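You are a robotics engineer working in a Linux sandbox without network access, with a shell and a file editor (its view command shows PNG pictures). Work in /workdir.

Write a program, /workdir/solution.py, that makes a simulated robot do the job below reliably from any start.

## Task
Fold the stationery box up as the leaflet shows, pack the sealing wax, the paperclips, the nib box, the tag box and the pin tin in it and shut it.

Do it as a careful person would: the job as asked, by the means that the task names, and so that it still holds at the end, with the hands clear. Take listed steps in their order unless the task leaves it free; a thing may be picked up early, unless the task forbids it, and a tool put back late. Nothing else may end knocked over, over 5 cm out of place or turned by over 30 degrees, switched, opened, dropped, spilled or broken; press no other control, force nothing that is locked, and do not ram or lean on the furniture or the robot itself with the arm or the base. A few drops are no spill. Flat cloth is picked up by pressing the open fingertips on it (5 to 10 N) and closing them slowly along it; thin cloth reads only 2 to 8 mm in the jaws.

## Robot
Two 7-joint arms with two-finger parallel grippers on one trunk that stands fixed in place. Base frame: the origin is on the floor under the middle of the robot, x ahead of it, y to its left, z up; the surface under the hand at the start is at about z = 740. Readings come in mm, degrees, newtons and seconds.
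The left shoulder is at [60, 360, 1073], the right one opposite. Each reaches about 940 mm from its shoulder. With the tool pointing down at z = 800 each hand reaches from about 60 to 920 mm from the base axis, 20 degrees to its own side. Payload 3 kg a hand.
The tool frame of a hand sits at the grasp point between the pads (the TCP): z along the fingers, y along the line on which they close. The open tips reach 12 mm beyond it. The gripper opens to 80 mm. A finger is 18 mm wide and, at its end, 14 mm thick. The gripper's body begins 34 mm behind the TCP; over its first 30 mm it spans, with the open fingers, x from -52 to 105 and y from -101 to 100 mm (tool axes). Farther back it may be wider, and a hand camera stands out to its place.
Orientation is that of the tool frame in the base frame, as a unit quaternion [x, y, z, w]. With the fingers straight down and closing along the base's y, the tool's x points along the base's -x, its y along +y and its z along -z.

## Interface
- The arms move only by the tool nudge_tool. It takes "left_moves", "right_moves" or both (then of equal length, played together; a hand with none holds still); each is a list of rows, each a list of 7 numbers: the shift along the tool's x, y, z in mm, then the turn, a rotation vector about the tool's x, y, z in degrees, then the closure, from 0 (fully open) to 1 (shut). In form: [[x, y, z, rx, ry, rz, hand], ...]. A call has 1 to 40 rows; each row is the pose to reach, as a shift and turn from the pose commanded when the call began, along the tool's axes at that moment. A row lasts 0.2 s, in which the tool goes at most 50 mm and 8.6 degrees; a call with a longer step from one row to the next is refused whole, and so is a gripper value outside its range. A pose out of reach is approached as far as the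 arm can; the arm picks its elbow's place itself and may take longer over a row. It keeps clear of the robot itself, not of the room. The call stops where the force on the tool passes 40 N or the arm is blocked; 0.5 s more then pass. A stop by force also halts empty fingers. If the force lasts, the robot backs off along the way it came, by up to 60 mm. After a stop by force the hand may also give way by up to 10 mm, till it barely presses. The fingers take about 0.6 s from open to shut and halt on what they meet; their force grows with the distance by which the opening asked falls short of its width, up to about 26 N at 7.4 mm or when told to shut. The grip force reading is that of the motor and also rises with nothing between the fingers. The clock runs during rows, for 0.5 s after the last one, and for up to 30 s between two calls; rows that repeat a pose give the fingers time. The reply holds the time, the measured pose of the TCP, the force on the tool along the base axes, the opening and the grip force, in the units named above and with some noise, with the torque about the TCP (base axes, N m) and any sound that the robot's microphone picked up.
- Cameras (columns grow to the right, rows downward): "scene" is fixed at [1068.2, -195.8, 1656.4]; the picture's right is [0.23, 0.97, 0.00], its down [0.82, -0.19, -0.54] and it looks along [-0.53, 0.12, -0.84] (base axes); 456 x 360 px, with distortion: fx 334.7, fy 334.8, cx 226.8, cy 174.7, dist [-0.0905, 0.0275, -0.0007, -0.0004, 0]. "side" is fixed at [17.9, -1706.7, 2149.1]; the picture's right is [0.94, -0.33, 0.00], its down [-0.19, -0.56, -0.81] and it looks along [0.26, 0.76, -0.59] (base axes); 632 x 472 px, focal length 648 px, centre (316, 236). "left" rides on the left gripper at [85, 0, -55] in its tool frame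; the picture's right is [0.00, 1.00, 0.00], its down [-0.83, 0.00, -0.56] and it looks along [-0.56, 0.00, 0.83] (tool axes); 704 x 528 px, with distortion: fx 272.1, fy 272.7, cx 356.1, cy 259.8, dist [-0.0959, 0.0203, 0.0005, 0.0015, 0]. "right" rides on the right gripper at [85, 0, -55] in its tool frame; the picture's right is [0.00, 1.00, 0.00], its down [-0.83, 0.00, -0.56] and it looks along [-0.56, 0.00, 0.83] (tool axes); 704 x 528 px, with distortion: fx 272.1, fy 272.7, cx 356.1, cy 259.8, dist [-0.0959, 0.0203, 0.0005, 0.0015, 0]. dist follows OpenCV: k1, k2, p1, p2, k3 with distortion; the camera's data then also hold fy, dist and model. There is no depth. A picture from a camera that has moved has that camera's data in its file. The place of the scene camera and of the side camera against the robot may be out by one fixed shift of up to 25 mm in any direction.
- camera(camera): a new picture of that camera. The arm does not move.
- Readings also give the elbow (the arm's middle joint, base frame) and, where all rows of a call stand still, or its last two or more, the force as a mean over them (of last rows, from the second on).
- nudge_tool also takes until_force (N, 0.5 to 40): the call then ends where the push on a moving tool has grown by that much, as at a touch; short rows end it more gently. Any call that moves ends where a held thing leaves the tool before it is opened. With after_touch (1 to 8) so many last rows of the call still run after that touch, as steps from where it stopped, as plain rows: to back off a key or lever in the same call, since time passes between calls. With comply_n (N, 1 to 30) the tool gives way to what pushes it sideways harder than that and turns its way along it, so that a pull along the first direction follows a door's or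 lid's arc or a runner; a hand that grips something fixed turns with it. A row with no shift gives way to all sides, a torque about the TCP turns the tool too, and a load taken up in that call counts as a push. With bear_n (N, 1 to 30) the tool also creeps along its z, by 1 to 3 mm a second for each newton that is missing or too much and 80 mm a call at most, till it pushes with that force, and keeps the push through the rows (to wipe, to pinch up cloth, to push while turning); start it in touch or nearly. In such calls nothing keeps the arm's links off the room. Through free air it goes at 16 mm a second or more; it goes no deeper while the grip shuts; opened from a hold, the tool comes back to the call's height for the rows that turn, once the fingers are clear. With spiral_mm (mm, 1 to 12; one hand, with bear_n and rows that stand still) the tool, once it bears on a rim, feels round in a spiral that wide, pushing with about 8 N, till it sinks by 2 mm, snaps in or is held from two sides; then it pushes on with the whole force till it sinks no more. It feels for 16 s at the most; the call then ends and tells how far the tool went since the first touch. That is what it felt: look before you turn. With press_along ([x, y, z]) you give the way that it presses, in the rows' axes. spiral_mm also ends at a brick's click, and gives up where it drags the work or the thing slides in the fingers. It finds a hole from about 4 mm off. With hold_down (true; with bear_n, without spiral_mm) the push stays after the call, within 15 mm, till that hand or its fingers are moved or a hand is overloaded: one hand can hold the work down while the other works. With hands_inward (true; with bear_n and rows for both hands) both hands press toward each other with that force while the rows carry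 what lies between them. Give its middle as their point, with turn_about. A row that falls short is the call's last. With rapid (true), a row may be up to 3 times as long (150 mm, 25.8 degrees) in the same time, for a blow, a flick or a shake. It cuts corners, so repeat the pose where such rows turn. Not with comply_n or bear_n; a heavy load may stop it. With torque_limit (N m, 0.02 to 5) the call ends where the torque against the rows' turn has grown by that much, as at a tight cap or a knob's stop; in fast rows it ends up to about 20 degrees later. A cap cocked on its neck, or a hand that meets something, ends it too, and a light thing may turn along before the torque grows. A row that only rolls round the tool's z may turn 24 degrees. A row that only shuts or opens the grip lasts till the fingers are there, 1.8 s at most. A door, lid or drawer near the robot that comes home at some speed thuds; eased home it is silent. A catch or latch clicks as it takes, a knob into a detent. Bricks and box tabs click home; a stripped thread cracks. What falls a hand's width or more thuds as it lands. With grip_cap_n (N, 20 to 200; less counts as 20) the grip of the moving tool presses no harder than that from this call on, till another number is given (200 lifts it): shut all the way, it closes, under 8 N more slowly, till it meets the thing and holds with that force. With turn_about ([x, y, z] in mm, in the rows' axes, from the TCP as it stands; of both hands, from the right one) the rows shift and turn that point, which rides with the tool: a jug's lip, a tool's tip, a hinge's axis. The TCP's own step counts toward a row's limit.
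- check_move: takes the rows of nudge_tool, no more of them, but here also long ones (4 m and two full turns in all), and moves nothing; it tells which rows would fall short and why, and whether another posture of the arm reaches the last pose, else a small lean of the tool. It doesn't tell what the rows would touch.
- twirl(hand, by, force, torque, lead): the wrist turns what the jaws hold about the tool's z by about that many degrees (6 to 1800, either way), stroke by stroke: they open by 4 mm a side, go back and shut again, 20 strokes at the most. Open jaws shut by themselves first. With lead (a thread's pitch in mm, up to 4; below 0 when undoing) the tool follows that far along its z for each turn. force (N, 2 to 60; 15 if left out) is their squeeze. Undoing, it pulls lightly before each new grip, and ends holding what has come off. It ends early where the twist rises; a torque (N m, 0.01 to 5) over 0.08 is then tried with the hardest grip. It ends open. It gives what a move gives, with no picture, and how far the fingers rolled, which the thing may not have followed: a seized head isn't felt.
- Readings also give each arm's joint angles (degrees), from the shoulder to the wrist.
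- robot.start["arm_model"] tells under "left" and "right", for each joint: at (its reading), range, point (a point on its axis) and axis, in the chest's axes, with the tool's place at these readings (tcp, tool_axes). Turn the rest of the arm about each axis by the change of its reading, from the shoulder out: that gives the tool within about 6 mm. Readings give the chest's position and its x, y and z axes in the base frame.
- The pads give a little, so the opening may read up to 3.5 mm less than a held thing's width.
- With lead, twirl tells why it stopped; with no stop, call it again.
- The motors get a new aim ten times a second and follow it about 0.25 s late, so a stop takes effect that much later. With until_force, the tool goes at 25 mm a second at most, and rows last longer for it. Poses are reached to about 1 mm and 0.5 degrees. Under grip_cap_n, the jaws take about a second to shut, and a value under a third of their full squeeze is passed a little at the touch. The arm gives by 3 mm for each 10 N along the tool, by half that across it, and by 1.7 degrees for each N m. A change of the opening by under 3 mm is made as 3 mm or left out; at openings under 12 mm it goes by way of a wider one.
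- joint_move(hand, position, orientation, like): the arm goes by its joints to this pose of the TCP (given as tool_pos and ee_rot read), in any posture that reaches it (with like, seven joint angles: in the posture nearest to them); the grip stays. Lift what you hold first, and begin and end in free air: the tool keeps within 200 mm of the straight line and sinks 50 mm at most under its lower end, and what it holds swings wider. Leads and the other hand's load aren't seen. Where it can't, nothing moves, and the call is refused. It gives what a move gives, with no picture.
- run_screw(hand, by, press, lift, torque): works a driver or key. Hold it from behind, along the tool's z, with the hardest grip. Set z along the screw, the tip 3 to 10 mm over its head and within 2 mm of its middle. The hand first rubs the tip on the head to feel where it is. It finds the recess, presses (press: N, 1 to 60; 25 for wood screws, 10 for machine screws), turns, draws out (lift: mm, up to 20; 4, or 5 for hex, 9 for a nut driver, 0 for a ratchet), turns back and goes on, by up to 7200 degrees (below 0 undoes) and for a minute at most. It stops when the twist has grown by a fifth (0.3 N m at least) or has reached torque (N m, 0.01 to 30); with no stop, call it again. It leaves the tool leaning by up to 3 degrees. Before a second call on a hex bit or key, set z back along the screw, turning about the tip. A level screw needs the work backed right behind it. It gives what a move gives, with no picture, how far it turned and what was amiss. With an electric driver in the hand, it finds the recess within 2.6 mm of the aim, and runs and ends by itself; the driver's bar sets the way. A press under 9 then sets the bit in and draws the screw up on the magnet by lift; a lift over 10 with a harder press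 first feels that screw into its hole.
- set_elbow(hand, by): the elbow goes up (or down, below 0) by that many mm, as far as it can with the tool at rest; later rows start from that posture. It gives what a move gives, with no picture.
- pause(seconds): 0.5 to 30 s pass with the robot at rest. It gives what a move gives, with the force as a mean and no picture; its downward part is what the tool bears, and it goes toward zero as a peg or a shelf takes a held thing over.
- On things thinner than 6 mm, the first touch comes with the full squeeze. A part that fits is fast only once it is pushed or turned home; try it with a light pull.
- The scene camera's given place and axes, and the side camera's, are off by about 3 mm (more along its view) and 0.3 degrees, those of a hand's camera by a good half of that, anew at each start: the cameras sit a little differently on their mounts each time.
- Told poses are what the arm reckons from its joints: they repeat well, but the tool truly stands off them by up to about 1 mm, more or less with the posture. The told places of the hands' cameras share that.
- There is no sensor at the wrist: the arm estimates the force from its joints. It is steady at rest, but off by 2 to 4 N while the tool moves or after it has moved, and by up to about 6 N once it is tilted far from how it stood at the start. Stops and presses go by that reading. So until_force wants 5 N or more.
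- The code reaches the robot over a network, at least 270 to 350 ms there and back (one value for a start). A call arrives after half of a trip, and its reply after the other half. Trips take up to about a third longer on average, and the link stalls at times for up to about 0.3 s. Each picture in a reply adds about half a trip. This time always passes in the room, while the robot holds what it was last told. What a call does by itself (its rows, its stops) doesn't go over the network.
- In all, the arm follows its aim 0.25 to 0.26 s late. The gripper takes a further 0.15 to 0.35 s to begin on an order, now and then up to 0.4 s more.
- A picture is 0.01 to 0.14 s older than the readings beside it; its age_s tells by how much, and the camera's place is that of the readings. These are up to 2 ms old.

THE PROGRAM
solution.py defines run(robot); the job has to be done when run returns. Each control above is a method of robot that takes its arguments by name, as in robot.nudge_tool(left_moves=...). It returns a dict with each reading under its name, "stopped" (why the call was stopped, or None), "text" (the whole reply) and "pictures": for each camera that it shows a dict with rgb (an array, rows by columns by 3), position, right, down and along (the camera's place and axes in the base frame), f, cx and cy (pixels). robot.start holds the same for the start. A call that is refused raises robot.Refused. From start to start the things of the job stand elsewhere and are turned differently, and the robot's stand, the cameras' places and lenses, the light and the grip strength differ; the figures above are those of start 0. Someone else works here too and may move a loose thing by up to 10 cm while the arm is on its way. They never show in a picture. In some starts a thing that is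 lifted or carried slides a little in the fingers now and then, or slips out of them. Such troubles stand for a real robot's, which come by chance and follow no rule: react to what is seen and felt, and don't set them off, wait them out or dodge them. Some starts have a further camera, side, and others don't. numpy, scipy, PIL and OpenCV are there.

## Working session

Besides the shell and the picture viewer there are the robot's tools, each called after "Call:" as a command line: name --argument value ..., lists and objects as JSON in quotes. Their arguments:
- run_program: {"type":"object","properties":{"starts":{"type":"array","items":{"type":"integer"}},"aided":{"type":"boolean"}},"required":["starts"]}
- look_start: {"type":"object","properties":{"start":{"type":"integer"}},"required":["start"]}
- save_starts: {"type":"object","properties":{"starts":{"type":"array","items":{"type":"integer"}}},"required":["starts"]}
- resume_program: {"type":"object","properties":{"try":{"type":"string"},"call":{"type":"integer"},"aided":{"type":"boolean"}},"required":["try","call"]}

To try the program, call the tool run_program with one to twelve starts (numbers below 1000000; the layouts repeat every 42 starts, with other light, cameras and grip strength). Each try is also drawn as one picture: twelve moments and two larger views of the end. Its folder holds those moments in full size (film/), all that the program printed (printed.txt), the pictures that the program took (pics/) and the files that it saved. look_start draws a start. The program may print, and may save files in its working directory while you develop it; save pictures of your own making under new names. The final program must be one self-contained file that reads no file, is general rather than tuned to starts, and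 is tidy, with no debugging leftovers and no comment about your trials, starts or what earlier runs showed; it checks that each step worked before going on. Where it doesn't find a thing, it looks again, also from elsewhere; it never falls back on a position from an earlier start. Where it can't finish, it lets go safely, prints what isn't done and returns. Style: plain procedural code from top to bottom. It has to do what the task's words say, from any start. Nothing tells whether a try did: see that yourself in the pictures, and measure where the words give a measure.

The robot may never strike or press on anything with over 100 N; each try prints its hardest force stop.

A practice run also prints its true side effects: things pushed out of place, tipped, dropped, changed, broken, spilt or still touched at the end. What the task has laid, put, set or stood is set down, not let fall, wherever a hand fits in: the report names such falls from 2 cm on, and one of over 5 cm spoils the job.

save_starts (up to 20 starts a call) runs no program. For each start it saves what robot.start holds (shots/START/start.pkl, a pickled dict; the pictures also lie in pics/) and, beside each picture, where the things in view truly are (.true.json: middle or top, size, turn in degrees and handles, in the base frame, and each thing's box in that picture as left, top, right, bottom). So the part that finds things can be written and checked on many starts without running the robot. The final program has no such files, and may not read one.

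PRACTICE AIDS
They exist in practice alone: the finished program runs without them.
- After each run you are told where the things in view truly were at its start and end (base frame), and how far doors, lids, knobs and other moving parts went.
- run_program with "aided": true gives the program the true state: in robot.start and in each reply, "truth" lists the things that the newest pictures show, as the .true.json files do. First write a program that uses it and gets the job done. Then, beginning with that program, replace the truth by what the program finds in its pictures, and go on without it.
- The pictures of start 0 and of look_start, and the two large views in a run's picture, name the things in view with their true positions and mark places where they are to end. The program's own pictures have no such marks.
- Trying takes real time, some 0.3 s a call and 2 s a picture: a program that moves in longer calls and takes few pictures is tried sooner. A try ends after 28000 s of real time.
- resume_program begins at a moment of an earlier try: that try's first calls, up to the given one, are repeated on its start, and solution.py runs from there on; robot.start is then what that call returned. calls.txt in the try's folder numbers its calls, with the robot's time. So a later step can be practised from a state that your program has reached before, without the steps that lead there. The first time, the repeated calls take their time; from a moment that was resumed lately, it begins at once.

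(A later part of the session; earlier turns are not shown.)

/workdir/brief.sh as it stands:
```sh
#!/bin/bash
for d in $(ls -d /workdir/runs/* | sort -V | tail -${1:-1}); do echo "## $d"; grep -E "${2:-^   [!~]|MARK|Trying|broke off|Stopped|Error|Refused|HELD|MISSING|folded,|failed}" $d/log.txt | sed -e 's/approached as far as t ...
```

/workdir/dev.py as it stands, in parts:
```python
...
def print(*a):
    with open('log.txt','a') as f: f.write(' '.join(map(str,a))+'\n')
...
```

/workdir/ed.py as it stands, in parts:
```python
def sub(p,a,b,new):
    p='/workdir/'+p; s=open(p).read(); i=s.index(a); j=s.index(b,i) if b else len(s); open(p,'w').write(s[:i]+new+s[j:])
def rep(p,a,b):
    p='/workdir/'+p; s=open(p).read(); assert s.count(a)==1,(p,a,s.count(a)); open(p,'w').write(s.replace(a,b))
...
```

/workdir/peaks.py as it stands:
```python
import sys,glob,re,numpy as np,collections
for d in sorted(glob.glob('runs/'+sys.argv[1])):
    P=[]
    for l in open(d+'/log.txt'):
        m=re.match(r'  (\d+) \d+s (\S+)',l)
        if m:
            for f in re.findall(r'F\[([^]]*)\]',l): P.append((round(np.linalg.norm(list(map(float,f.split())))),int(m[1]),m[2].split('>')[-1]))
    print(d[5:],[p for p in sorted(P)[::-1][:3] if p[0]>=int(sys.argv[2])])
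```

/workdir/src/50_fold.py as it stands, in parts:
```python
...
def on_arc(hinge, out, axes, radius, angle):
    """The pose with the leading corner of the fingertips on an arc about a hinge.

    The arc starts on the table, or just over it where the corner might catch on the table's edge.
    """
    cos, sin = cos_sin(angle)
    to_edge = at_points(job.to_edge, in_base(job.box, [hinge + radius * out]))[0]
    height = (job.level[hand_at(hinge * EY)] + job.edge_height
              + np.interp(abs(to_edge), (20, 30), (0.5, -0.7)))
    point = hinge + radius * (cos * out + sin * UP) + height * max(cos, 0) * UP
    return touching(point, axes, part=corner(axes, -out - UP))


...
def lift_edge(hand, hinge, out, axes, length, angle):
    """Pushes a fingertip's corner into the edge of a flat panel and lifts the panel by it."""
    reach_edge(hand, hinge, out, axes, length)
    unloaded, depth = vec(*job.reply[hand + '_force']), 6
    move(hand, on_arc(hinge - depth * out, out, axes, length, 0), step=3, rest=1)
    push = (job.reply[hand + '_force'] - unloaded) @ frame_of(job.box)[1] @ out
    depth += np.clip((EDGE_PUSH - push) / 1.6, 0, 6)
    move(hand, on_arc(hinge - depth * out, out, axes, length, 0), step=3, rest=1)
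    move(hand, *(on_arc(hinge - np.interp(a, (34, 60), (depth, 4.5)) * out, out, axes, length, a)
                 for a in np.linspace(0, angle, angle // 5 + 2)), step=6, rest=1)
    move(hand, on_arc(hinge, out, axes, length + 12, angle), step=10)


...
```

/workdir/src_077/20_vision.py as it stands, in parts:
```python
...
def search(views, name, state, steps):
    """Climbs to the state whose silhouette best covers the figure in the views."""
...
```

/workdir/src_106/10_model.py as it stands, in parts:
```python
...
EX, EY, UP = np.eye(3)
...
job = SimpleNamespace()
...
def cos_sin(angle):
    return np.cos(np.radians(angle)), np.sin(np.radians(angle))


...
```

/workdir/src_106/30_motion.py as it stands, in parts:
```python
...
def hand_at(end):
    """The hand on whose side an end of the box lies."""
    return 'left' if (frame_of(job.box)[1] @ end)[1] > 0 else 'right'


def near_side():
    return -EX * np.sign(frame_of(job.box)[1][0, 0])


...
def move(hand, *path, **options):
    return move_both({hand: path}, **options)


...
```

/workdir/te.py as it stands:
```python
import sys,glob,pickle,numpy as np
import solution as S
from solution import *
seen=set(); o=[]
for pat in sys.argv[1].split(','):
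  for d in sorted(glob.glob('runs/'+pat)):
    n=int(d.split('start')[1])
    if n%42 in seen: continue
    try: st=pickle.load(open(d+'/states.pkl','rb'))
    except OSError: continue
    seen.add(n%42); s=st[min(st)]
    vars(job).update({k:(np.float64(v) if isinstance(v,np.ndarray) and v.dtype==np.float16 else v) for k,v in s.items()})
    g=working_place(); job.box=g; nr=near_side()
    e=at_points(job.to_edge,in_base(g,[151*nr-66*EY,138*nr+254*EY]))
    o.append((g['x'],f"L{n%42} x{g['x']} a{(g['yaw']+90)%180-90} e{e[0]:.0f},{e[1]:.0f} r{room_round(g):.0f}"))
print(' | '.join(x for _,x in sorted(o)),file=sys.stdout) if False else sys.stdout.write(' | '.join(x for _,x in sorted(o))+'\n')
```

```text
truly, parts that move: stationery box left front ear turns from 90 (shut) to 0 (open) degrees: -0 at the start, -25.7 to 147.2 on the way, 89.6 at the end; stationery box right lid wing turns from 90 (shut) to 0 (open) degrees: 0 at the start, 0 to 158.1 on the way, 92.9 at the end; stationery box left side turns from 90 (shut) to 0 (open) degrees: 0 at the start, 0 to 147.4 on the way, 89.8 at the end; stationery box right back ear turns from 90 (shut) to 0 (open) degrees: 0 at the start, -40.3 to 147.2 on the way, 86.2 at the end; stationery box lid turns from 90 (shut) to 0 (open) degrees: -0 at the start, -0.2 to 92.1 on the way, 92.1 at the end; stationery box front wall turns from 90 (shut) to 0 (open) degrees: -0 at the start, -0 to 90.5 on the way, 89.5 at the end; stationery box wall top turns from 90 (shut) to 0 (open) degrees: -0 at the start, -0.1 to 97.8 on the way, 80.1 at the end; stationery box inner wall turns from 90 (shut) to 0 (open) degrees: -0 at the start, -0 to 110.5 on the way, 98.9 at the end

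start 278: the program ran to its end; ended at 1125 s after 471 calls; force stops 0; side effects: none; picture: runs/107_start278/film.png
truly, at the start (base frame, mm): stationery box middle [674.0, 42.0, 741.0], turned -5.0 degrees; sealing wax middle [663.0, -258.0, 749.0], turned -89.0 degrees; stationery box inside top [674.0, 44.0, 743.0], turned -5.0 degrees; paperclips middle [754.0, -212.0, 750.0], turned -29.0 degrees; nib box middle [570.0, 459.0, 749.0], turned -138.0 degrees; tag box middle [668.0, 434.0, 749.0], turned -179.0 degrees; pin tin middle [736.0, -329.0, 750.0], turned 133.0 degrees; stationery box inner wall middle [661.0, -118.0, 741.0], turned to 0.0 degrees (shut 90.0, open 0.0); stationery box wall top middle [663.0, -91.0, 741.0], turned to -0.0 degrees (shut 90.0, open 0.0); stationery box front wall middle [666.0, -63.0, 741.0], turned to -0.0 degrees (shut 90.0, open 0.0); stationery box left lid wing middle [580.0, 259.0, 741.0], turned to 0.0 degrees (shut 90.0, open 0.0); stationery box left front ear middle [545.0, -56.0, 741.0], turned to -0.0 degrees (shut 90.0, open 0.0); stationery box left back ear middle [562.0, 156.0, 741.0], turned to 0.0 degrees (shut 90.0, open 0.0); stationery box right front ear middle [786.0, -75.0, 741.0], turned to -0.0 degrees (shut 90.0, open 0.0); stationery box lid middle [690.0, 248.0, 741.0], turned to 0.0 degrees (shut 90.0, open 0.0); stationery box lid flap middle [698.0, 343.0, 741.0], turned to 0.0 degrees (shut 90.0, open 0.0)
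truly, at the end (base frame, mm): stationery box middle [637.0, -69.0, 741.0], turned 0.0 degrees; sealing wax middle [599.0, -70.0, 752.0], turned 179.0 degrees; stationery box inside top [637.0, -68.0, 743.0], turned 0.0 degrees; paperclips middle [602.0, -24.0, 753.0], turned 0.0 degrees; nib box middle [600.0, -112.0, 752.0], turned -180.0 degrees; tag box middle [683.0, -79.0, 752.0], turned 179.0 degrees; pin tin middle [678.0, -29.0, 753.0], turned -177.0 degrees; stationery box wall top middle [637.0, -148.0, 790.0], turned to 80.0 degrees (shut 90.0, open 0.0); stationery box left front ear middle [569.0, -148.0, 766.0], turned to 89.6 degrees (shut 90.0, open 0.0); stationery box front wall middle [637.0, -151.0, 766.0], turned to 89.5 degrees (shut 90.0, open 0.0); stationery box inner wall middle [637.0, -144.0, 767.0], turned to 99.0 degrees (shut 90.0, open 0.0); stationery box lid flap middle [637.0, -140.0, 763.0], turned to 87.4 degrees (shut 90.0, open 0.0); stationery box left side middle [540.0, -69.0, 766.0], turned to 89.9 degrees (shut 90.0, open 0.0); stationery box left lid wing middle [545.0, -66.0, 768.0], turned to 90.3 degrees (shut 90.0, open 0.0); stationery box lid middle [637.0, -64.0, 786.0], turned to 92.7 degrees (shut 90.0, open 0.0); stationery box right front ear middle [704.0, -148.0, 766.0], turned to 89.6 degrees (shut 90.0, open 0.0)
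truly, parts that move: stationery box inner wall turns from 90 (shut) to 0 (open) degrees: 0 at the start, -0.4 to 111.7 on the way, 99 at the end; stationery box wall top turns from 90 (shut) to 0 (open) degrees: -0 at the start, -0.1 to 98.6 on the way, 80 at the end; stationery box front wall turns from 90 (shut) to 0 (open) degrees: -0 at the start, -0 to 90.6 on the way, 89.5 at the end; stationery box left lid wing turns from 90 (shut) to 0 (open) degrees: 0 at the start, 0 to 157.4 on the way, 90.3 at the end; stationery box left front ear turns from 90 (shut) to 0 (open) degrees: -0 at the start, -27.1 to 148.7 on the way, 89.6 at the end; stationery box left back ear turns from 90 (shut) to 0 (open) degrees: 0 at the start, -31.9 to 150.6 on the way, 87.4 at the end; stationery box right front ear turns from 90 (shut) to 0 (open) degrees: -0 at the start, -39.6 to 146.9 on the way, 89.6 at the end; stationery box lid turns from 90 (shut) to 0 (open) degrees: 0 at the start, 0 to 92.7 on the way, 92.7 at the end

start 280: the program ran to its end; ended at 1215 s after 536 calls; force stops 0; side effects: none; picture: runs/107_start280/film.png
truly, at the start (base frame, mm): stationery box middle [597.0, 123.0, 741.0], turned 45.0 degrees; sealing wax middle [731.0, -171.0, 749.0], turned -132.0 degrees; stationery box inside top [596.0, 125.0, 743.0], turned 45.0 degrees; paperclips middle [817.0, -25.0, 750.0], turned 73.0 degrees; nib box middle [521.0, 522.0, 749.0], turned 109.0 degrees; tag box middle [624.0, 570.0, 749.0], turned -93.0 degrees; pin tin middle [554.0, -112.0, 750.0], turned -149.0 degrees; stationery box left front ear middle [587.0, -38.0, 741.0], turned to -0.0 degrees (shut 90.0, open 0.0); stationery box right lid wing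 middle [528.0, 350.0, 741.0], turned to 0.0 degrees (shut 90.0, open 0.0); stationery box lid middle [452.0, 270.0, 741.0], turned to -0.0 degrees (shut 90.0, open 0.0); stationery box inner wall middle [709.0, 10.0, 741.0], turned to -0.0 degrees (shut 90.0, open 0.0); stationery box right back ear middle [609.0, 283.0, 741.0], turned to 0.0 degrees (shut 90.0, open 0.0); stationery box wall top middle [690.0, 29.0, 741.0], turned to -0.0 degrees (shut 90.0, open 0.0); stationery box lid flap middle [384.0, 339.0, 741.0], turned to 0.0 degrees (shut 90.0, open 0.0); stationery box left side middle [511.0, 39.0, 741.0], turned to 0.0 degrees (shut 90.0, open 0.0); stationery box back wall middle [523.0, 199.0, 741.0], turned to -0.0 degrees (shut 90.0, open 0.0)
truly, at the end (base frame, mm): stationery box middle [629.0, -74.0, 741.0], turned 1.0 degrees; sealing wax middle [590.0, -76.0, 752.0], turned -179.0 degrees; stationery box inside top [629.0, -72.0, 743.0], turned 1.0 degrees; paperclips middle [593.0, -29.0, 753.0], turned -179.0 degrees; nib box middle [594.0, -119.0, 752.0], turned 1.0 degrees; tag box middle [678.0, -82.0, 752.0], turned 1.0 degrees; stationery box wall top middle [630.0, -153.0, 790.0], turned to 80.3 degrees (shut 90.0, open 0.0); stationery box left front ear middle [562.0, -153.0, 766.0], turned to 89.6 degrees (shut 90.0, open 0.0); stationery box front wall middle [630.0, -156.0, 766.0], turned to 89.5 degrees (shut 90.0, open 0.0); stationery box inner wall middle [630.0, -149.0, 767.0], turned to 98.8 degrees (shut 90.0, open 0.0); stationery box lid flap middle [630.0, -145.0, 763.0], turned to 87.1 degrees (shut 90.0, open 0.0); stationery box left side middle [532.0, -75.0, 766.0], turned to 89.9 degrees (shut 90.0, open 0.0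); stationery box left lid wing middle [537.0, -72.0, 768.0], turned to 89.8 degrees (shut 90.0, open 0.0); stationery box lid middle [629.0, -69.0, 786.0], turned to 93.0 degrees (shut 90.0, open 0.0); stationery box right front ear middle [697.0, -152.0, 766.0], turned to 89.6 degrees (shut 90.0, open 0.0); stationery box left back ear middle [558.0, 3.0, 766.0], turned to 89.6 degrees (shut 90.0, open 0.0)
truly, parts that move: stationery box left front ear turns from 90 (shut) to 0 (open) degrees: -0 at the start, -24.7 to 149.5 on the way, 89.6 at the end; stationery box right lid wing turns from 90 (shut) to 0 (open) degrees: 0 at the start, 0 to 159.9 on the way, 94.1 at the end; stationery box lid turns from 90 (shut) to 0 (open) degrees: -0 at the start, -0 to 93 on the way, 93 at the end; stationery box inner wall turns from 90 (shut) to 0 (open) degrees: -0 at the start, -0.4 to 109.5 on the way, 98.8 at the end; stationery box right back ear turns from 90 (shut) to 0 (open) degrees: 0 at the start, -42.1 to 146.5 on the way, 85.7 at the end; stationery box wall top turns from 90 (shut) to 0 (open) degrees: -0 at the start, -0.1 to 98.5 on the way, 80.3 at the end; stationery box lid flap turns from 90 (shut) to 0 (open) degrees: 0 at the start, 0 to 134.7 on the way, 87.1 at the end; stationery box left side turns from 90 (shut) to 0 (open) degrees: 0 at the start, 0 to 146.8 on the way, 89.9 at the end

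start 283: the program ran to its end; ended at 1601 s after 737 calls; force stops 0; side effects: none; picture: runs/107_start283/film.png
truly, at the start (base frame, mm): stationery box middle [651.0, 188.0, 741.0], turned 17.0 degrees; sealing wax middle [679.0, -73.0, 749.0], turned -175.0 degrees; stationery box inside top [650.0, 190.0, 743.0], turned 17.0 degrees; paperclips middle [658.0, -276.0, 750.0], turned -33.0 degrees; nib box middle [526.0, 644.0, 749.0], turned 95.0 degrees; tag box middle [806.0, 616.0, 749.0], turned -107.0 degrees; pin tin middle [707.0, -153.0, 750.0], turned 166.0 degrees; stationery box left lid wing middle [484.0, 356.0, 741.0], turned to 0.0 degrees (shut 90.0, open 0.0); stationery box left back ear middle [505.0, 253.0, 741.0], turned to 0.0 degrees (shut 90.0, open 0.0); stationery box lid middle [591.0, 385.0, 741.0], turned to 0.0 degrees (shut 90.0, open 0.0); stationery box lid flap middle [563.0, 477.0, 741.0], turned to 0.0 degrees (shut 90.0, open 0.0); stationery box back wall middle [620.0, 289.0, 741.0], turned to -0.0 degrees (shut 90.0, open 0.0); stationery box inner wall middle [698.0, 35.0, 741.0], turned to 0.0 degrees (shut 90.0, open 0.0); stationery box left side middle [536.0, 153.0, 741.0], turned to 0.0 degrees (shut 90.0, open 0.0); stationery box wall top middle [690.0, 61.0, 741.0], turned to -0.0 degrees (shut 90.0, open 0.0); stationery box left front ear middle [567.0, 50.0, 741.0], turned to -0.0 degrees (shut 90.0, open 0.0)
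truly, at the end (base frame, mm): stationery box middle [666.0, -68.0, 741.0], turned 0.0 degrees; sealing wax middle [629.0, -68.0, 752.0], turned 179.0 degrees; stationery box inside top [666.0, -67.0, 743.0], turned 0.0 degrees; paperclips middle [631.0, -22.0, 753.0], turned 0.0 degrees; nib box middle [629.0, -113.0, 752.0], turned -1.0 degrees; tag box middle [713.0, -77.0, 752.0], turned 0.0 degrees; pin tin middle [709.0, -25.0, 753.0], turned -144.0 degrees; stationery box left front ear middle [598.0, -147.0, 766.0], turned to 89.6 degrees (shut 90.0, open 0.0); stationery box wall top middle [666.0, -147.0, 790.0], turned to 80.0 degrees (shut 90.0, open 0.0); stationery box front wall middle [666.0, -150.0, 766.0], turned to 89.5 degrees (shut 90.0, open 0.0); stationery box inner wall middle [666.0, -143.0, 767.0], turned to 99.0 degrees (shut 90.0, open 0.0); stationery box lid flap middle [666.0, -139.0, 763.0], turned to 87.0 degrees (shut 90.0, open 0.0); stationery box left side middle [570.0, -68.0, 766.0], turned to 89.9 degrees (shut 90.0, open 0.0); stationery box left lid wing middle [574.0, -65.0, 768.0], turned to 90.0 degrees (shut 90.0, open 0.0); stationery box lid middle [666.0, -63.0, 786.0], turned to 93.1 degrees (shut 90.0, open 0.0); stationery box right front ear middle [733.0, -147.0, 766.0], turned to 89.6 degrees (shut 90.0, open 0.0)
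truly, parts that move: stationery box left lid wing turns from 90 (shut) to 0 (open) degrees: 0 at the start, 0 to 156.1 on the way, 90 at the end; stationery box left back ear turns from 90 (shut) to 0 (open) degrees: 0 at the start, -28.5 to 146 on the way, 85.9 at the end; stationery box lid turns from 90 (shut) to 0 (open) degrees: 0 at the start, -0.7 to 93.1 on the way, 93.1 at the end; stationery box lid flap turns from 90 (shut) to 0 (open) degrees: 0 at the start, 0 to 135.9 on the way, 87 at the end; stationery box back wall turns from 90 (shut) to 0 (open) degrees: -0 at the start, -0.1 to 90.6 on the way, 89.4 at the end; stationery box inner wall turns from 90 (shut) to 0 (open) degrees: 0 at the start, -0.5 to 109.6 on the way, 99 at the end; stationery box left side turns from 90 (shut) to 0 (open) degrees: 0 at the start, 0 to 146.9 on the way, 89.9 at the end; stationery box wall top turns from 90 (shut) to 0 (open) degrees: -0 at the start, -0.1 to 98.5 on the way, 80 at the end

start 286: the program ran to its end; ended at 1130 s after 496 calls; force stops 0; side effects: none; picture: runs/107_start286/film.png
truly, at the start (base frame, mm): stationery box middle [582.0, 119.0, 741.0], turned -162.0 degrees; sealing wax middle [471.0, -265.0, 749.0], turned -161.0 degrees; stationery box inside top [583.0, 118.0, 743.0], turned -162.0 degrees; paperclips middle [501.0, -375.0, 750.0], turned -168.0 degrees; nib box middle [478.0, 353.0, 749.0], turned -118.0 degrees; tag box middle [581.0, 370.0, 749.0], turned -1.0 degrees; pin tin middle [632.0, -363.0, 750.0], turned 156.0 degrees; stationery box front wall middle [549.0, 220.0, 741.0], turned to -0.0 degrees (shut 90.0, open 0.0); stationery box wall top middle [540.0, 246.0, 741.0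], turned to -0.0 degrees (shut 90.0, open 0.0); stationery box inner wall middle [532.0, 271.0, 741.0], turned to 0.0 degrees (shut 90.0, open 0.0); stationery box left front ear middle [663.0, 259.0, 741.0], turned to -0.0 degrees (shut 90.0, open 0.0); stationery box left side middle [697.0, 157.0, 741.0], turned to 0.0 degrees (shut 90.0, open 0.0); stationery box right front ear middle [434.0, 183.0, 741.0], turned to -0.0 degrees (shut 90.0, open 0.0); stationery box lid flap middle [677.0, -168.0, 741.0], turned to 0.0 degrees (shut 90.0, open 0.0); stationery box right side middle [468.0, 81.0, 741.0], turned to 0.0 degrees (shut 90.0, open 0.0); stationery box back wall middle [616.0, 19.0, 741.0], turned to -0.0 degrees (shut 90.0, open 0.0)
truly, at the end (base frame, mm): stationery box middle [573.0, 69.0, 741.0], turned -178.0 degrees; sealing wax middle [534.0, 64.0, 752.0], turned -178.0 degrees; stationery box inside top [573.0, 67.0, 743.0], turned -178.0 degrees; paperclips middle [536.0, 109.0, 753.0], turned -177.0 degrees; nib box middle [539.0, 20.0, 752.0], turned -178.0 degrees; tag box middle [621.0, 60.0, 752.0], turned 2.0 degrees; pin tin middle [614.0, 108.0, 753.0], turned -161.0 degrees; stationery box wall top middle [570.0, 147.0, 790.0], turned to 80.0 degrees (shut 90.0, open 0.0); stationery box lid flap middle [570.0, 139.0, 772.0], turned to 87.8 degrees (shut 90.0, open 0.0); stationery box front wall middle [570.0, 151.0, 766.0], turned to 89.5 degrees (shut 90.0, open 0.0); stationery box inner wall middle [570.0, 144.0, 767.0], turned to 99.0 degrees (shut 90.0, open 0.0); stationery box right front ear middle [502.0, 144.0, 766.0], turned to 89.6 degrees (shut 90.0, open 0.0); stationery box left front ear middle [637.0, 150.0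, 766.0], turned to 89.6 degrees (shut 90.0, open 0.0); stationery box lid middle [573.0, 62.0, 791.0], turned to 91.7 degrees (shut 90.0, open 0.0); stationery box right lid wing middle [481.0, 61.0, 772.0], turned to 89.7 degrees (shut 90.0, open 0.0); stationery box right side middle [477.0, 65.0, 766.0], turned to 89.9 degrees (shut 90.0, open 0.0)
truly, parts that move: stationery box front wall turns from 90 (shut) to 0 (open) degrees: -0 at the start, -0 to 90.5 on the way, 89.5 at the end; stationery box wall top turns from 90 (shut) to 0 (open) degrees: -0 at the start, -0.1 to 97.6 on the way, 80 at the end; stationery box inner wall turns from 90 (shut) to 0 (open) degrees: 0 at the start, 0 to 109.3 on the way, 99 at the end; stationery box left front ear turns from 90 (shut) to 0 (open) degrees: -0 at the start, -40.6 to 147.9 on the way, 89.6 at the end; stationery box left side turns from 90 (shut) to 0 (open) degrees: 0 at the start, 0 to 150.1 on the way, 88.8 at the end; stationery box right front ear turns from 90 (shut) to 0 (open) degrees: -0 at the start, -26.1 to 143.6 on the way, 89.6 at the end; stationery box lid flap turns from 90 (shut) to 0 (open) degrees: 0 at the start, 0 to 135.8 on the way, 87.8 at the end; stationery box right side turns from 90 (shut) to 0 (open) degrees: 0 at the start, 0 to 147.5 on the way, 89.9 at the end

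start 289: the program ran to its end; ended at 1078 s after 458 calls; force stops 0; side effects: none; picture: runs/107_start289/film.png
truly, at the start (base frame, mm): stationery box middle [561.0, -123.0, 741.0], turned -26.0 degrees; sealing wax middle [688.0, -367.0, 749.0], turned 177.0 degrees; stationery box inside top [562.0, -121.0, 743.0], turned -26.0 degrees; paperclips middle [410.0, -337.0, 750.0], turned -85.0 degrees; nib box middle [494.0, 419.0, 749.0], turned 42.0 degrees; tag box middle [557.0, 291.0, 749.0], turned 175.0 degrees; pin tin middle [471.0, -436.0, 750.0], turned -160.0 degrees; stationery box left back ear middle [500.0, 25.0, 741.0], turned to 0.0 degrees (shut 90.0, open 0.0); stationery box inner wall middle [490.0, -266.0, 741.0], turned to 0.0 degrees (shut 90.0, open 0.0); stationery box left lid wing middle [555.0, 114.0, 741.0], turned to 0.0 degrees (shut 90.0, open 0.0); stationery box wall top middle [502.0, -242.0, 741.0], turned to -0.0 degrees (shut 90.0, open 0.0); stationery box left side middle [453.0, -69.0, 741.0], turned to 0.0 degrees (shut 90.0, open 0.0); stationery box front wall middle [514.0, -218.0, 741.0], turned to -0.0 degrees (shut 90.0, open 0.0); stationery box left front ear middle [405.0, -165.0, 741.0], turned to -0.0 degrees (shut 90.0, open 0.0); stationery box back wall middle [608.0, -28.0, 741.0], turned to -0.0 degrees (shut 90.0, open 0.0); stationery box lid middle [652.0, 62.0, 741.0], turned to 0.0 degrees (shut 90.0, open 0.0)
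truly, at the end (base frame, mm): stationery box middle [572.0, -72.0, 741.0], turned -2.0 degrees; sealing wax middle [533.0, -70.0, 752.0], turned 177.0 degrees; stationery box inside top [572.0, -71.0, 743.0], turned -2.0 degrees; paperclips middle [540.0, -26.0, 753.0], turned -2.0 degrees; nib box middle [535.0, -112.0, 752.0], turned -2.0 degrees; tag box middle [620.0, -82.0, 752.0], turned 178.0 degrees; pin tin middle [617.0, -33.0, 753.0], turned -113.0 degrees; stationery box wall top middle [569.0, -151.0, 790.0], turned to 80.4 degrees (shut 90.0, open 0.0); stationery box lid flap middle [569.0, -143.0, 771.0], turned to 87.4 degrees (shut 90.0, open 0.0); stationery box front wall middle [569.0, -154.0, 766.0], turned to 89.5 degrees (shut 90.0, open 0.0); stationery box inner wall middle [569.0, -147.0, 767.0], turned to 98.7 degrees (shut 90.0, open 0.0); stationery box left front ear middle [502.0, -148.0, 766.0], turned to 89.6 degrees (shut 90.0, open 0.0); stationery box right front ear middle [636.0, -153.0, 766.0], turned to 89.6 degrees (shut 90.0, open 0.0); stationery box lid middle [572.0, -65.0, 790.0], turned to 92.2 degrees (shut 90.0, open 0.0); stationery box left lid wing middle [481.0, -65.0, 772.0], turned to 90.3 degrees (shut 90.0, open 0.0); stationery box left side middle [476.0, -68.0, 766.0], turned to 89.7 degrees (shut 90.0, open 0.0)
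truly, parts that move: stationery box left back ear turns from 90 (shut) to 0 (open) degrees: 0 at the start, -29.1 to 147.8 on the way, 86.9 at the end; stationery box inner wall turns from 90 (shut) to 0 (open) degrees: 0 at the start, 0 to 107.6 on the way, 98.7 at the end; stationery box left lid wing turns from 90 (shut) to 0 (open) degrees: 0 at the start, 0 to 158.4 on the way, 90.3 at the end; stationery box wall top turns from 90 (shut) to 0 (open) degrees: -0 at the start, -0.1 to 98.3 on the way, 80.4 at the end; stationery box left side turns from 90 (shut) to 0 (open) degrees: 0 at the start, 0 to 147 on the way, 89.7 at the end; stationery box front wall turns from 90 (shut) to 0 (open) degrees: -0 at the start, -0 to 90.5 on the way, 89.5 at the end; stationery box left front ear turns from 90 (shut) to 0 (open) degrees: -0 at the start, -25.3 to 144.6 on the way, 89.6 at the end; stationery box back wall turns from 90 (shut) to 0 (open) degrees: -0 at the start, -1.2 to 90.5 on the way, 87.3 at the end

start 292: the program ran to its end; ended at 1246 s after 532 calls; force stops 0; side effects: none; picture: runs/107_start292/film.png
truly, at the start (base frame, mm): stationery box middle [678.0, -5.0, 741.0], turned 33.0 degrees; sealing wax middle [658.0, -252.0, 749.0], turned 104.0 degrees; stationery box inside top [677.0, -4.0, 743.0], turned 33.0 degrees; paperclips middle [755.0, -265.0, 750.0], turned 157.0 degrees; nib box middle [626.0, 412.0, 749.0], turned -143.0 degrees; tag box middle [717.0, 535.0, 749.0], turned -70.0 degrees; pin tin middle [898.0, -131.0, 750.0], turned -55.0 degrees; stationery box lid flap middle [511.0, 247.0, 741.0], turned to 0.0 degrees (shut 90.0, open 0.0); stationery box right lid wing middle [655.0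, 230.0, 741.0], turned to 0.0 degrees (shut 90.0, open 0.0); stationery box lid middle [564.0, 167.0, 741.0], turned to -0.0 degrees (shut 90.0, open 0.0); stationery box left front ear middle [636.0, -161.0, 741.0], turned to -0.0 degrees (shut 90.0, open 0.0); stationery box right back ear middle [720.0, 149.0, 741.0], turned to 0.0 degrees (shut 90.0, open 0.0); stationery box back wall middle [619.0, 83.0, 741.0], turned to -0.0 degrees (shut 90.0, open 0.0); stationery box left lid wing middle [470.0, 109.0, 741.0], turned to 0.0 degrees (shut 90.0, open 0.0); stationery box inner wall middle [766.0, -139.0, 741.0], turned to -0.0 degrees (shut 90.0, open 0.0); stationery box wall top middle [751.0, -116.0, 741.0], turned to -0.0 degrees (shut 90.0, open 0.0)
truly, at the end (base frame, mm): stationery box middle [636.0, -71.0, 741.0], turned 6.0 degrees; sealing wax middle [599.0, -76.0, 752.0], turned 6.0 degrees; stationery box inside top [635.0, -70.0, 743.0], turned 6.0 degrees; paperclips middle [598.0, -30.0, 753.0], turned -174.0 degrees; nib box middle [604.0, -119.0, 752.0], turned -175.0 degrees; tag box middle [684.0, -75.0, 752.0], turned 5.0 degrees; pin tin middle [674.0, -24.0, 753.0], turned -22.0 degrees; stationery box wall top middle [643.0, -149.0, 790.0], turned to 80.0 degrees (shut 90.0, open 0.0); stationery box left front ear middle [576.0, -156.0, 766.0], turned to 89.6 degrees (shut 90.0, open 0.0); stationery box front wall middle [644.0, -153.0, 766.0], turned to 89.5 degrees (shut 90.0, open 0.0); stationery box inner wall middle [643.0, -146.0, 767.0], turned to 99.0 degrees (shut 90.0, open 0.0); stationery box lid flap middle [643.0, -141.0, 768.0], turned to 86.5 degrees (shut 90.0, open 0.0); stationery box left lid wing middle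 [544.0, -76.0, 770.0], turned to 90.1 degrees (shut 90.0, open 0.0); stationery box left side middle [539.0, -81.0, 766.0], turned to 89.9 degrees (shut 90.0, open 0.0); stationery box lid middle [635.0, -64.0, 789.0], turned to 93.2 degrees (shut 90.0, open 0.0); stationery box right front ear middle [711.0, -143.0, 766.0], turned to 89.6 degrees (shut 90.0, open 0.0)
truly, parts that move: stationery box lid flap turns from 90 (shut) to 0 (open) degrees: 0 at the start, 0 to 134.9 on the way, 86.5 at the end; stationery box right lid wing turns from 90 (shut) to 0 (open) degrees: 0 at the start, 0 to 159.2 on the way, 93.7 at the end; stationery box lid turns from 90 (shut) to 0 (open) degrees: -0 at the start, -0 to 93.2 on the way, 93.2 at the end; stationery box left front ear turns from 90 (shut) to 0 (open) degrees: -0 at the start, -27 to 148.1 on the way, 89.6 at the end; stationery box right back ear turns from 90 (shut) to 0 (open) degrees: 0 at the start, -35.7 to 145 on the way, 85.1 at the end; stationery box back wall turns from 90 (shut) to 0 (open) degrees: -0 at the start, -1.9 to 90.6 on the way, 87.4 at the end; stationery box left lid wing turns from 90 (shut) to 0 (open) degrees: 0 at the start, 0 to 161.7 on the way, 90.1 at the end; stationery box inner wall turns from 90 (shut) to 0 (open) degrees: -0 at the start, -0.4 to 111.1 on the way, 99 at the end
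```

```bash
cd /workdir; cp -r src src_107; python3 lifts3.py '107_*'; ./brief.sh 12 '^   ! .*(leant|limit|blocked)|broke off|Stopped|Error|failed' | grep -v '^$' | cut -c1-200; python3 peaks.py '107_*' 32 | grep -v '\[\]'
```

```text
side 25 bad 4 F hist ok [(8, 1), (9, 4), (10, 5), (11, 4), (12, 4), (13, 1), (15, 2)]
    ('107_start247', 5.7, 6, 3.2, 1, 2, 3, 1, 0, True)
    ('107_start247', 5.8, 3, 5.8, 11, 11, 7, 1, 0, False)
    ('107_start275', 5.6, 1, 6.0, 9, 9, 3, 1, 8.0, False)
    ('107_start283', 6.2, 0, 5.9, 7, 9, 3, 1, 8.0, False)
wing 24 bad 4 F hist ok [(7, 1), (8, 1), (9, 2), (10, 2), (11, 5), (12, 6), (13, 2), (14, 1)]
    ('107_start250', 6.3, 0, 6.2, 10, 11, 4, 2, 6.0, False)
    ('107_start273', 5.5, 3, 5.6, 12, 12, 7, 2, 7.0, False)
    ('107_start286', 5.4, 5, 5.4, 11, 12, 8, 2, 4.0, False)
    ('107_start289', 5.5, 3, 5.8, 11, 10, 9, 1, 3.0, False)
flap 12 bad 0 F hist ok [(8, 1), (10, 1), (11, 3), (12, 2), (13, 5)]
front 12 bad 0 F hist ok [(10, 1), (11, 2), (12, 5), (13, 1), (14, 2), (16, 1)]
## /workdir/runs/107_start237
A step broke off: stopped in row 9 (right hand): the held thing left the tool
A step broke off: the tag box has moved.
## /workdir/runs/107_start247
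A step broke off: the tag box has moved.
   ! 133 ['stopped in row 4 (right hand): the force on the tool passed its limit at 40 N (the readings are from after the stop)
A step broke off: stopped in row 4 (right hand): the force on the tool passed its limit at 40 N (the readings are from after the stop)
## /workdir/runs/107_start250
A step broke off: stopped in row 14 (right hand): the held thing left the tool
## /workdir/runs/107_start271
## /workdir/runs/107_start273
A step broke off: the nib box has moved.
## /workdir/runs/107_start275
## /workdir/runs/107_start278
## /workdir/runs/107_start280
## /workdir/runs/107_start283
## /workdir/runs/107_start286
A step broke off: the tag box is not square in the fingers.
## /workdir/runs/107_start289
## /workdir/runs/107_start292
A step broke off: stopped in row 8 (right hand): the held thing left the tool
```

```bash
cd /workdir; grep -c "The box is folded" runs/107_*/log.txt | tr '\n' ' '; echo; grep -E "^ +(~|=|!)? ?(12[7-9]|13[0-6]) |feel_table>press" runs/107_start247/log.txt | cut -c1-170; echo; grep -B14 -A16 "not square" runs/107_start286/log.txt | cut -c1-190; python3 te.py '107_*,106_*'
```

```text
runs/107_start237/log.txt:1 runs/107_start247/log.txt:1 runs/107_start250/log.txt:1 runs/107_start271/log.txt:1 runs/107_start273/log.txt:1 runs/107_start275/log.txt:1 runs/107_start278/log.txt:1 runs/107_start280/log.txt:1 runs/107_start283/log.txt:1 runs/107_start286/log.txt:1 runs/107_start289/log.txt:1 runs/107_start292/log.txt:1 
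  87 152s feel_table>press |r [14.0 -205.5 7.1] F[3 0 3] | 
  88 154s feel_table>press |r [14.2 -205.6 4.0] F[ 1 -1  8] | 
  96 168s feel_table>press |l [13.0 346.0 8.4] F[-1  1 -1] | 
  97 170s feel_table>press |l [13.5 344.9 3.9] F[-5  2  7] | 
  128 239s fold_up>press |l [25.3 70.2 6.3] F[-1  1 -1] w80 | 
  129 242s fold_up>press |l [25.9 70.1 3.1] F[-7  7 20] w80 | 
  130 243s fold_up>press |l [25.9 70.0 3.1] F[-8  8 25] w80 | 
  131 245s lift_edge>reach_edge |r [-160.2 -52.4 13.7] F[2 0 1] | 
  132 247s lift_edge>reach_edge |r [-160.7 -53.5 5.7] F[2 0 6] | 
  133 248s fold_up>lift_edge |r [-157.0 -54.6 5.9] F[1 1 3] | 
   ! 133 ['stopped in row 4 (right hand): the force on the tool passed its limit at 40 N (the readings are from after the stop); the commanded pose is now the measured on
  134 250s lift_edge>wait |l [26.9 70.0 3.2] F[0 2 3] w80 |r [-157.0 -54.5 5.9] F[0 1 3] | 
  135 257s look_from_home>go_home |l [-44.2 299.4 252.5] F[-1  1 -1] w80 |r [-26.3 -160.3 252.6] F[ 0 -3  1] w80 | 
  136 258s look_from_home>go_home |l [-44.2 299.2 252.6] F[-1  1 -1] w80 |r [-26.3 -160.3 252.6] F[ 0 -3  1] w80 | 

  410 937s _>look_down |l [71.2 177.0 208.0] F[-1 -1 -1] w80 |r [54.6 526.7 252.1] F[ 0 -2  1] w80 | 
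  412 941s _>look_down |l [59.6 -93.6 208.6] F[ 0 -1  0] w80 |r [44.4 296.6 252.7] F[0 0 1] w80 | 
LOOK 413 571.4 68.0 -177.7 ERR -0.7 -0.3 0.3 0.7s
THINGS 413 nib box [35.7 47.4 11.8] yaw1 tilt0 err[-0.3 -0.8 -0.2 0.0] 0.1s
MARK 413 941s down [ 5 19  0] [ 32 -17  -1]
DO 413 pack left tag box [-21.3 -366.9 9.0]
  414 946s pick>come_over |l [-21.6 -365.4 209.9] F[-2  0 -2] w80 |r [44.7 297.0 252.6] F[ 0 -1  2] w80 | 
  416 949s pack>pick |l [-23.2 -366.4 58.8] F[1 0 1] w52 | 
  418 951s pack>pick |l [-23.3 -367.3 43.9] F[-1  0  0] w52 | 
   ~ 418 tag box free [642.0 441.0 9.0 0.0] was [578.0 435.0 9.0 0.0]
  419 953s pick>lower |l [-23.6 -367.7 9.3] F[0 0 2] w52 | 
  420 955s pick>lower |l [-23.5 -367.8 4.1] F[-1  0  1] w52 | 
  421 957s pick>set_width |l [-23.5 -367.8 4.2] F[-1 -1  2] g16 | 
  422 959s pick>set_width |l [-23.5 -367.9 4.2] F[-1 -1  2] w52 g0 | 
A step broke off: the tag box is not square in the fingers.
  423 963s _>look_down |l [-77.7 -364.8 208.0] F[ 0  0 -1] w80 |r [44.4 296.8 252.4] F[-1  0  1] w80 | 
  425 966s _>look_down |l [11.8 -238.7 208.0] F[-2 -2 -1] w80 |r [44.4 296.8 252.4] F[-1 -1  1] w80 | 
  427 970s _>look_down |l [0.8 -508.4 208.3] F[ 1 -1  0] w80 |r [44.4 296.7 252.5] F[-1  0  0] w80 | 
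THINGS 428 tag box [-86.7 -369.8 9.0] yaw180 tilt0 err[0.9 0.1 0.0 0.0] 0.1s
SEEN 428 tag box [-86.7 -369.8 9.0] yaw180 tilt0 err[0.9 0.1 0.0 0.0] 1.1s
MARK 428 970s down [-17  -7   1] [ 32 -17  -1]
DO 428 pack left tag box [-86.7 -369.8 9.0]
  429 974s pick>come_over |l [-86.4 -370.0 208.0] F[ 0 -2 -1] w80 |r [44.3 296.8 252.5] F[-1 -1  1] w80 | 
  431 977s pack>pick |l [-87.4 -371.1 59.1] F[-2 -1  1] w52 | 
  433 979s pack>pick |l [-86.9 -369.5 44.3] F[-2 -1  1] w52 | 
  434 982s pick>lower |l [-87.4 -369.7 9.2] F[-2  1  0] w52 | 
  435 983s pick>lower |l [-87.2 -369.7 3.8] F[-2  0  0] w52 | 
  436 985s pick>set_width |l [-87.2 -369.7 3.9] F[-2  0  0] w37 g21 | 
   = 436 tag box held [1.3 1.1 6.9 0.0]
  437 991s pack>carry |l [-48.7 11.5 72.1] F[-1 -1 -1] w37 |r [46.8 357.7 252.1] F[0 0 1] w80 | 
  438 994s pack>lower |l [-48.7 11.3 12.0] F[-1 -1  1] w37 | 
L0 x550 a4 e3,20 r85 | L33 x550 a0 e18,12 r76 | L12 x570 a-4 e-5,5 r80 | L19 x570 a0 e54,72 r105 | L23 x570 a0 e10,60 r90 | L34 x570 a0 e59,92 r125 | L37 x570 a0 e59,37 r101 | L4 x570 a0 e34,17 r141 | L8 x570 a0 e3,22 r95 | L27 x590 a6 e-28,-19 r82 | L1 x600 a0 e-11,12 r95 | L21 x600 a0 e-6,27 r109 | L16 x610 a0 e9,51 r116 | L28 x610 a0 e14,63 r140 | L26 x630 a2 e-29,-17 r119 | L40 x630 a4 e-31,-10 r156 | L31 x650 a0 e-21,17 r95
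```

```bash
cd /workdir; cat > /tmp/tz.py <<'EOF'
import sys,glob,re,collections,numpy as np
g=lambda l:re.search(r'\|(\w) \[(\S+) (\S+) (\S+)\] F\[ *(\S+) +(\S+) +(\S+)\].*\|(.*)',l)
out=collections.defaultdict(list)
for d in sorted(glob.glob('/workdir/runs/10[67]_*')):
    L=[l for l in open(d+'/log.txt').read().split('\n') if re.match(r'  \d',l)]
    lev={}
    for i,l in enumerate(L):
        if 'feel_table>press' in l: m=g(l); lev[m[1]]=float(m[4])-3.62
        if 'lift_edge>reach_edge' in L[i-1] and '>lift_edge' in l:
            u,p,a,b=g(L[i-2]),g(L[i-1]),g(L[i+1]),g(L[i+2])
            x,y=float(p[2]),float(p[3]); kind='front' if y<-150 else 'flap' if y>300 else 'wing' if y>200 else 'side'
            ang=max([float(w.split('=')[1]) for w in b[8].split() if '=' in w]+[0])
            out[kind].append((d[-3:],x,float(p[4])-lev[p[1]],int(p[7])-int(u[7]),ang>20))
for k,v in out.items():
    if k in('side','wing'):
        first={}
        for r in v: first.setdefault(r[0],np.sign(r[1]))
        groups={'far':([r for r in v if np.sign(r[1])==first[r[0]]],3.62),'near':([r for r in v if np.sign(r[1])!=first[r[0]]],5.24)}
    else: groups={'':(v,3.86 if k=='front' else 3.62)}
    for n,(R,h) in groups.items(): print(k,n,' '.join(f"{r[2]-h:.1f}/{r[3]}{'' if r[4] else 'X'}" for r in sorted(R,key=lambda r:r[2])))
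EOF
python3 /tmp/tz.py
```

```text
side far -0.4/4 -0.4/0 -0.3/2 -0.3/3 -0.2/4 -0.2/3 -0.1/3 -0.1/2 -0.1/1 -0.1/2 -0.1/2 0.0/3 0.0/2 0.1/4 0.1/0 0.1/1 0.1/3 0.1/3 0.2/0 0.2/0 0.2/1 0.3/3 0.3/4 0.3/3
side near -0.9/0 -0.5/0 -0.4/-1 -0.4/0 -0.2/0 -0.2/4 -0.0/-2X 0.1/2 0.1/-1 0.1/2 0.1/0 0.1/1X 0.1/-1 0.1/5X 0.1/-2 0.2/0X 0.2/-1X 0.2/1X 0.2/4 0.3/0 0.4/0 0.5/1X 0.6/2X 0.6/1 0.9/-2X
front  -0.3/0 -0.3/0 -0.3/-2 -0.2/3 -0.2/0 -0.2/2 -0.1/0 -0.1/2 -0.0/2 -0.0/2 -0.0/2 0.1/0 0.1/2 0.2/2 0.2/2 0.2/2 0.2/2 0.2/1 0.2/3 0.3/3 0.3/1 0.3/3 0.3/3 0.3/4
wing far -0.4/6 -0.4/3 -0.4/0 -0.3/3 -0.2/5 -0.2/-2 -0.1/1 -0.1/1 -0.1/2 -0.1/1 0.0/2 0.0/4 0.0/0 0.0/1 0.1/6 0.1/1 0.1/4 0.1/3 0.2/1 0.3/3 0.3/2 0.3/3 0.4/0 0.5/5
wing near -0.4/0 -0.4/1X -0.3/-1 -0.3/0X -0.2/2 -0.2/2X -0.1/4 -0.0/-1 0.1/1 0.1/4 0.2/-1 0.2/2 0.2/3 0.2/1 0.3/0X 0.3/0 0.3/2 0.3/2 0.5/0 0.5/2 0.7/0 0.8/0X 0.9/1 1.0/0
flap  -0.5/1 -0.2/1 -0.2/1 -0.2/4 -0.2/3 -0.1/2 -0.1/3 -0.1/3 0.0/4 0.0/1 0.0/2 0.0/3 0.0/6 0.0/3 0.1/-3 0.1/2 0.1/6 0.2/3 0.2/2 0.2/2 0.2/4 0.3/2 0.4/3 0.4/2
```

```bash
cd /workdir; cat > /tmp/e4.py <<'EOF'
import sys; sys.path.insert(0,'/workdir')
from ed import *
sub(F,"    The arc starts on the table, or just","    point = hinge + radius * (cos",'''    The arc starts on the table, but just over it on the near side, where the table's edge may lie.
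    """
    cos, sin = cos_sin(angle)
    clearance = 0.5 if out @ near_side() > 0 else -0.3
    height = job.level[hand_at(hinge * EY)] + clearance + job.edge_height
''')
rep(F,"    move(hand, on_arc(hinge - depth * out, out, axes, length, 0), step=3, rest=1)\n    push","    move(hand, on_arc(hinge - depth * out, out, axes, length, 0), step=2, rest=1)\n    push")
rep(F,"    move(hand, on_arc(hinge - depth * out, out, axes, length, 0), step=3, rest=1)\n","    move(hand, on_arc(hinge - depth * out, out, axes, length, 0), step=2, rest=1)\n")
EOF
python3 /tmp/e4.py; ./build.py; sed -n 1,52p src/50_fold.py
```

```text
# ----------------------------------------------------------------- folding

SETTING_TIME = 5.5
EDGE_HEIGHTS = 0, 0.4, -0.3, 0.8, 0
EDGE_PUSH = 11.5
HEEL, TOE = vec(-9, 0, 12), vec(9, 0, 12)

# A finger's way behind the rising lid: back wall's angle, lid's angle, distance along the lid.
LID_WAY = ((11, 1, 144), (20, 2, 142), (30, 8, 139), (45, 12, 135), (60, 15, 130), (75, 20, 130),
           (88, 24, 135))


def feel_table(end, y):
    """Finds at what height a hand reads the table, as it has to meet the thin edge of the card."""
    hand, axes = hand_at(end), attitude(end, near_side(), 15)
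    pose = touching(y * EY, axes, part=corner(axes, -end - UP))
    hover({hand: pose})
    press(hand, pose, 6)
    job.level[hand] = np.clip(measured(hand).position[2] - pose.position[2], -1.5, 1.5)


def on_arc(hinge, out, axes, radius, angle):
    """The pose with the leading corner of the fingertips on an arc about a hinge.

    The arc starts on the table, but just over it on the near side, where the table's edge may lie.
    """
    cos, sin = cos_sin(angle)
    clearance = 0.5 if out @ near_side() > 0 else -0.3
    height = job.level[hand_at(hinge * EY)] + clearance + job.edge_height
    point = hinge + radius * (cos * out + sin * UP) + height * max(cos, 0) * UP
    return touching(point, axes, part=corner(axes, -out - UP))


def reach_edge(hand, hinge, out, axes, length):
    pose = on_arc(hinge, out, axes, length + 6, 0)
    move(hand, raised(pose, 8), step=20, rest=1)
    sync(hand)
    move(hand, pose, step=3, rest=1)


def lift_edge(hand, hinge, out, axes, length, angle):
    """Pushes a fingertip's corner into the edge of a flat panel and lifts the panel by it."""
    reach_edge(hand, hinge, out, axes, length)
    unloaded, depth = vec(*job.reply[hand + '_force']), 6
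    move(hand, on_arc(hinge - depth * out, out, axes, length, 0), step=2, rest=1)
    push = (job.reply[hand + '_force'] - unloaded) @ frame_of(job.box)[1] @ out
    depth += np.clip((EDGE_PUSH - push) / 1.6, 0, 6)
    move(hand, on_arc(hinge - depth * out, out, axes, length, 0), step=2, rest=1)
    move(hand, *(on_arc(hinge - np.interp(a, (34, 60), (depth, 4.5)) * out, out, axes, length, a)
                 for a in np.linspace(0, angle, angle // 5 + 2)), step=6, rest=1)
    move(hand, on_arc(hinge, out, axes, length + 12, angle), step=10)
```

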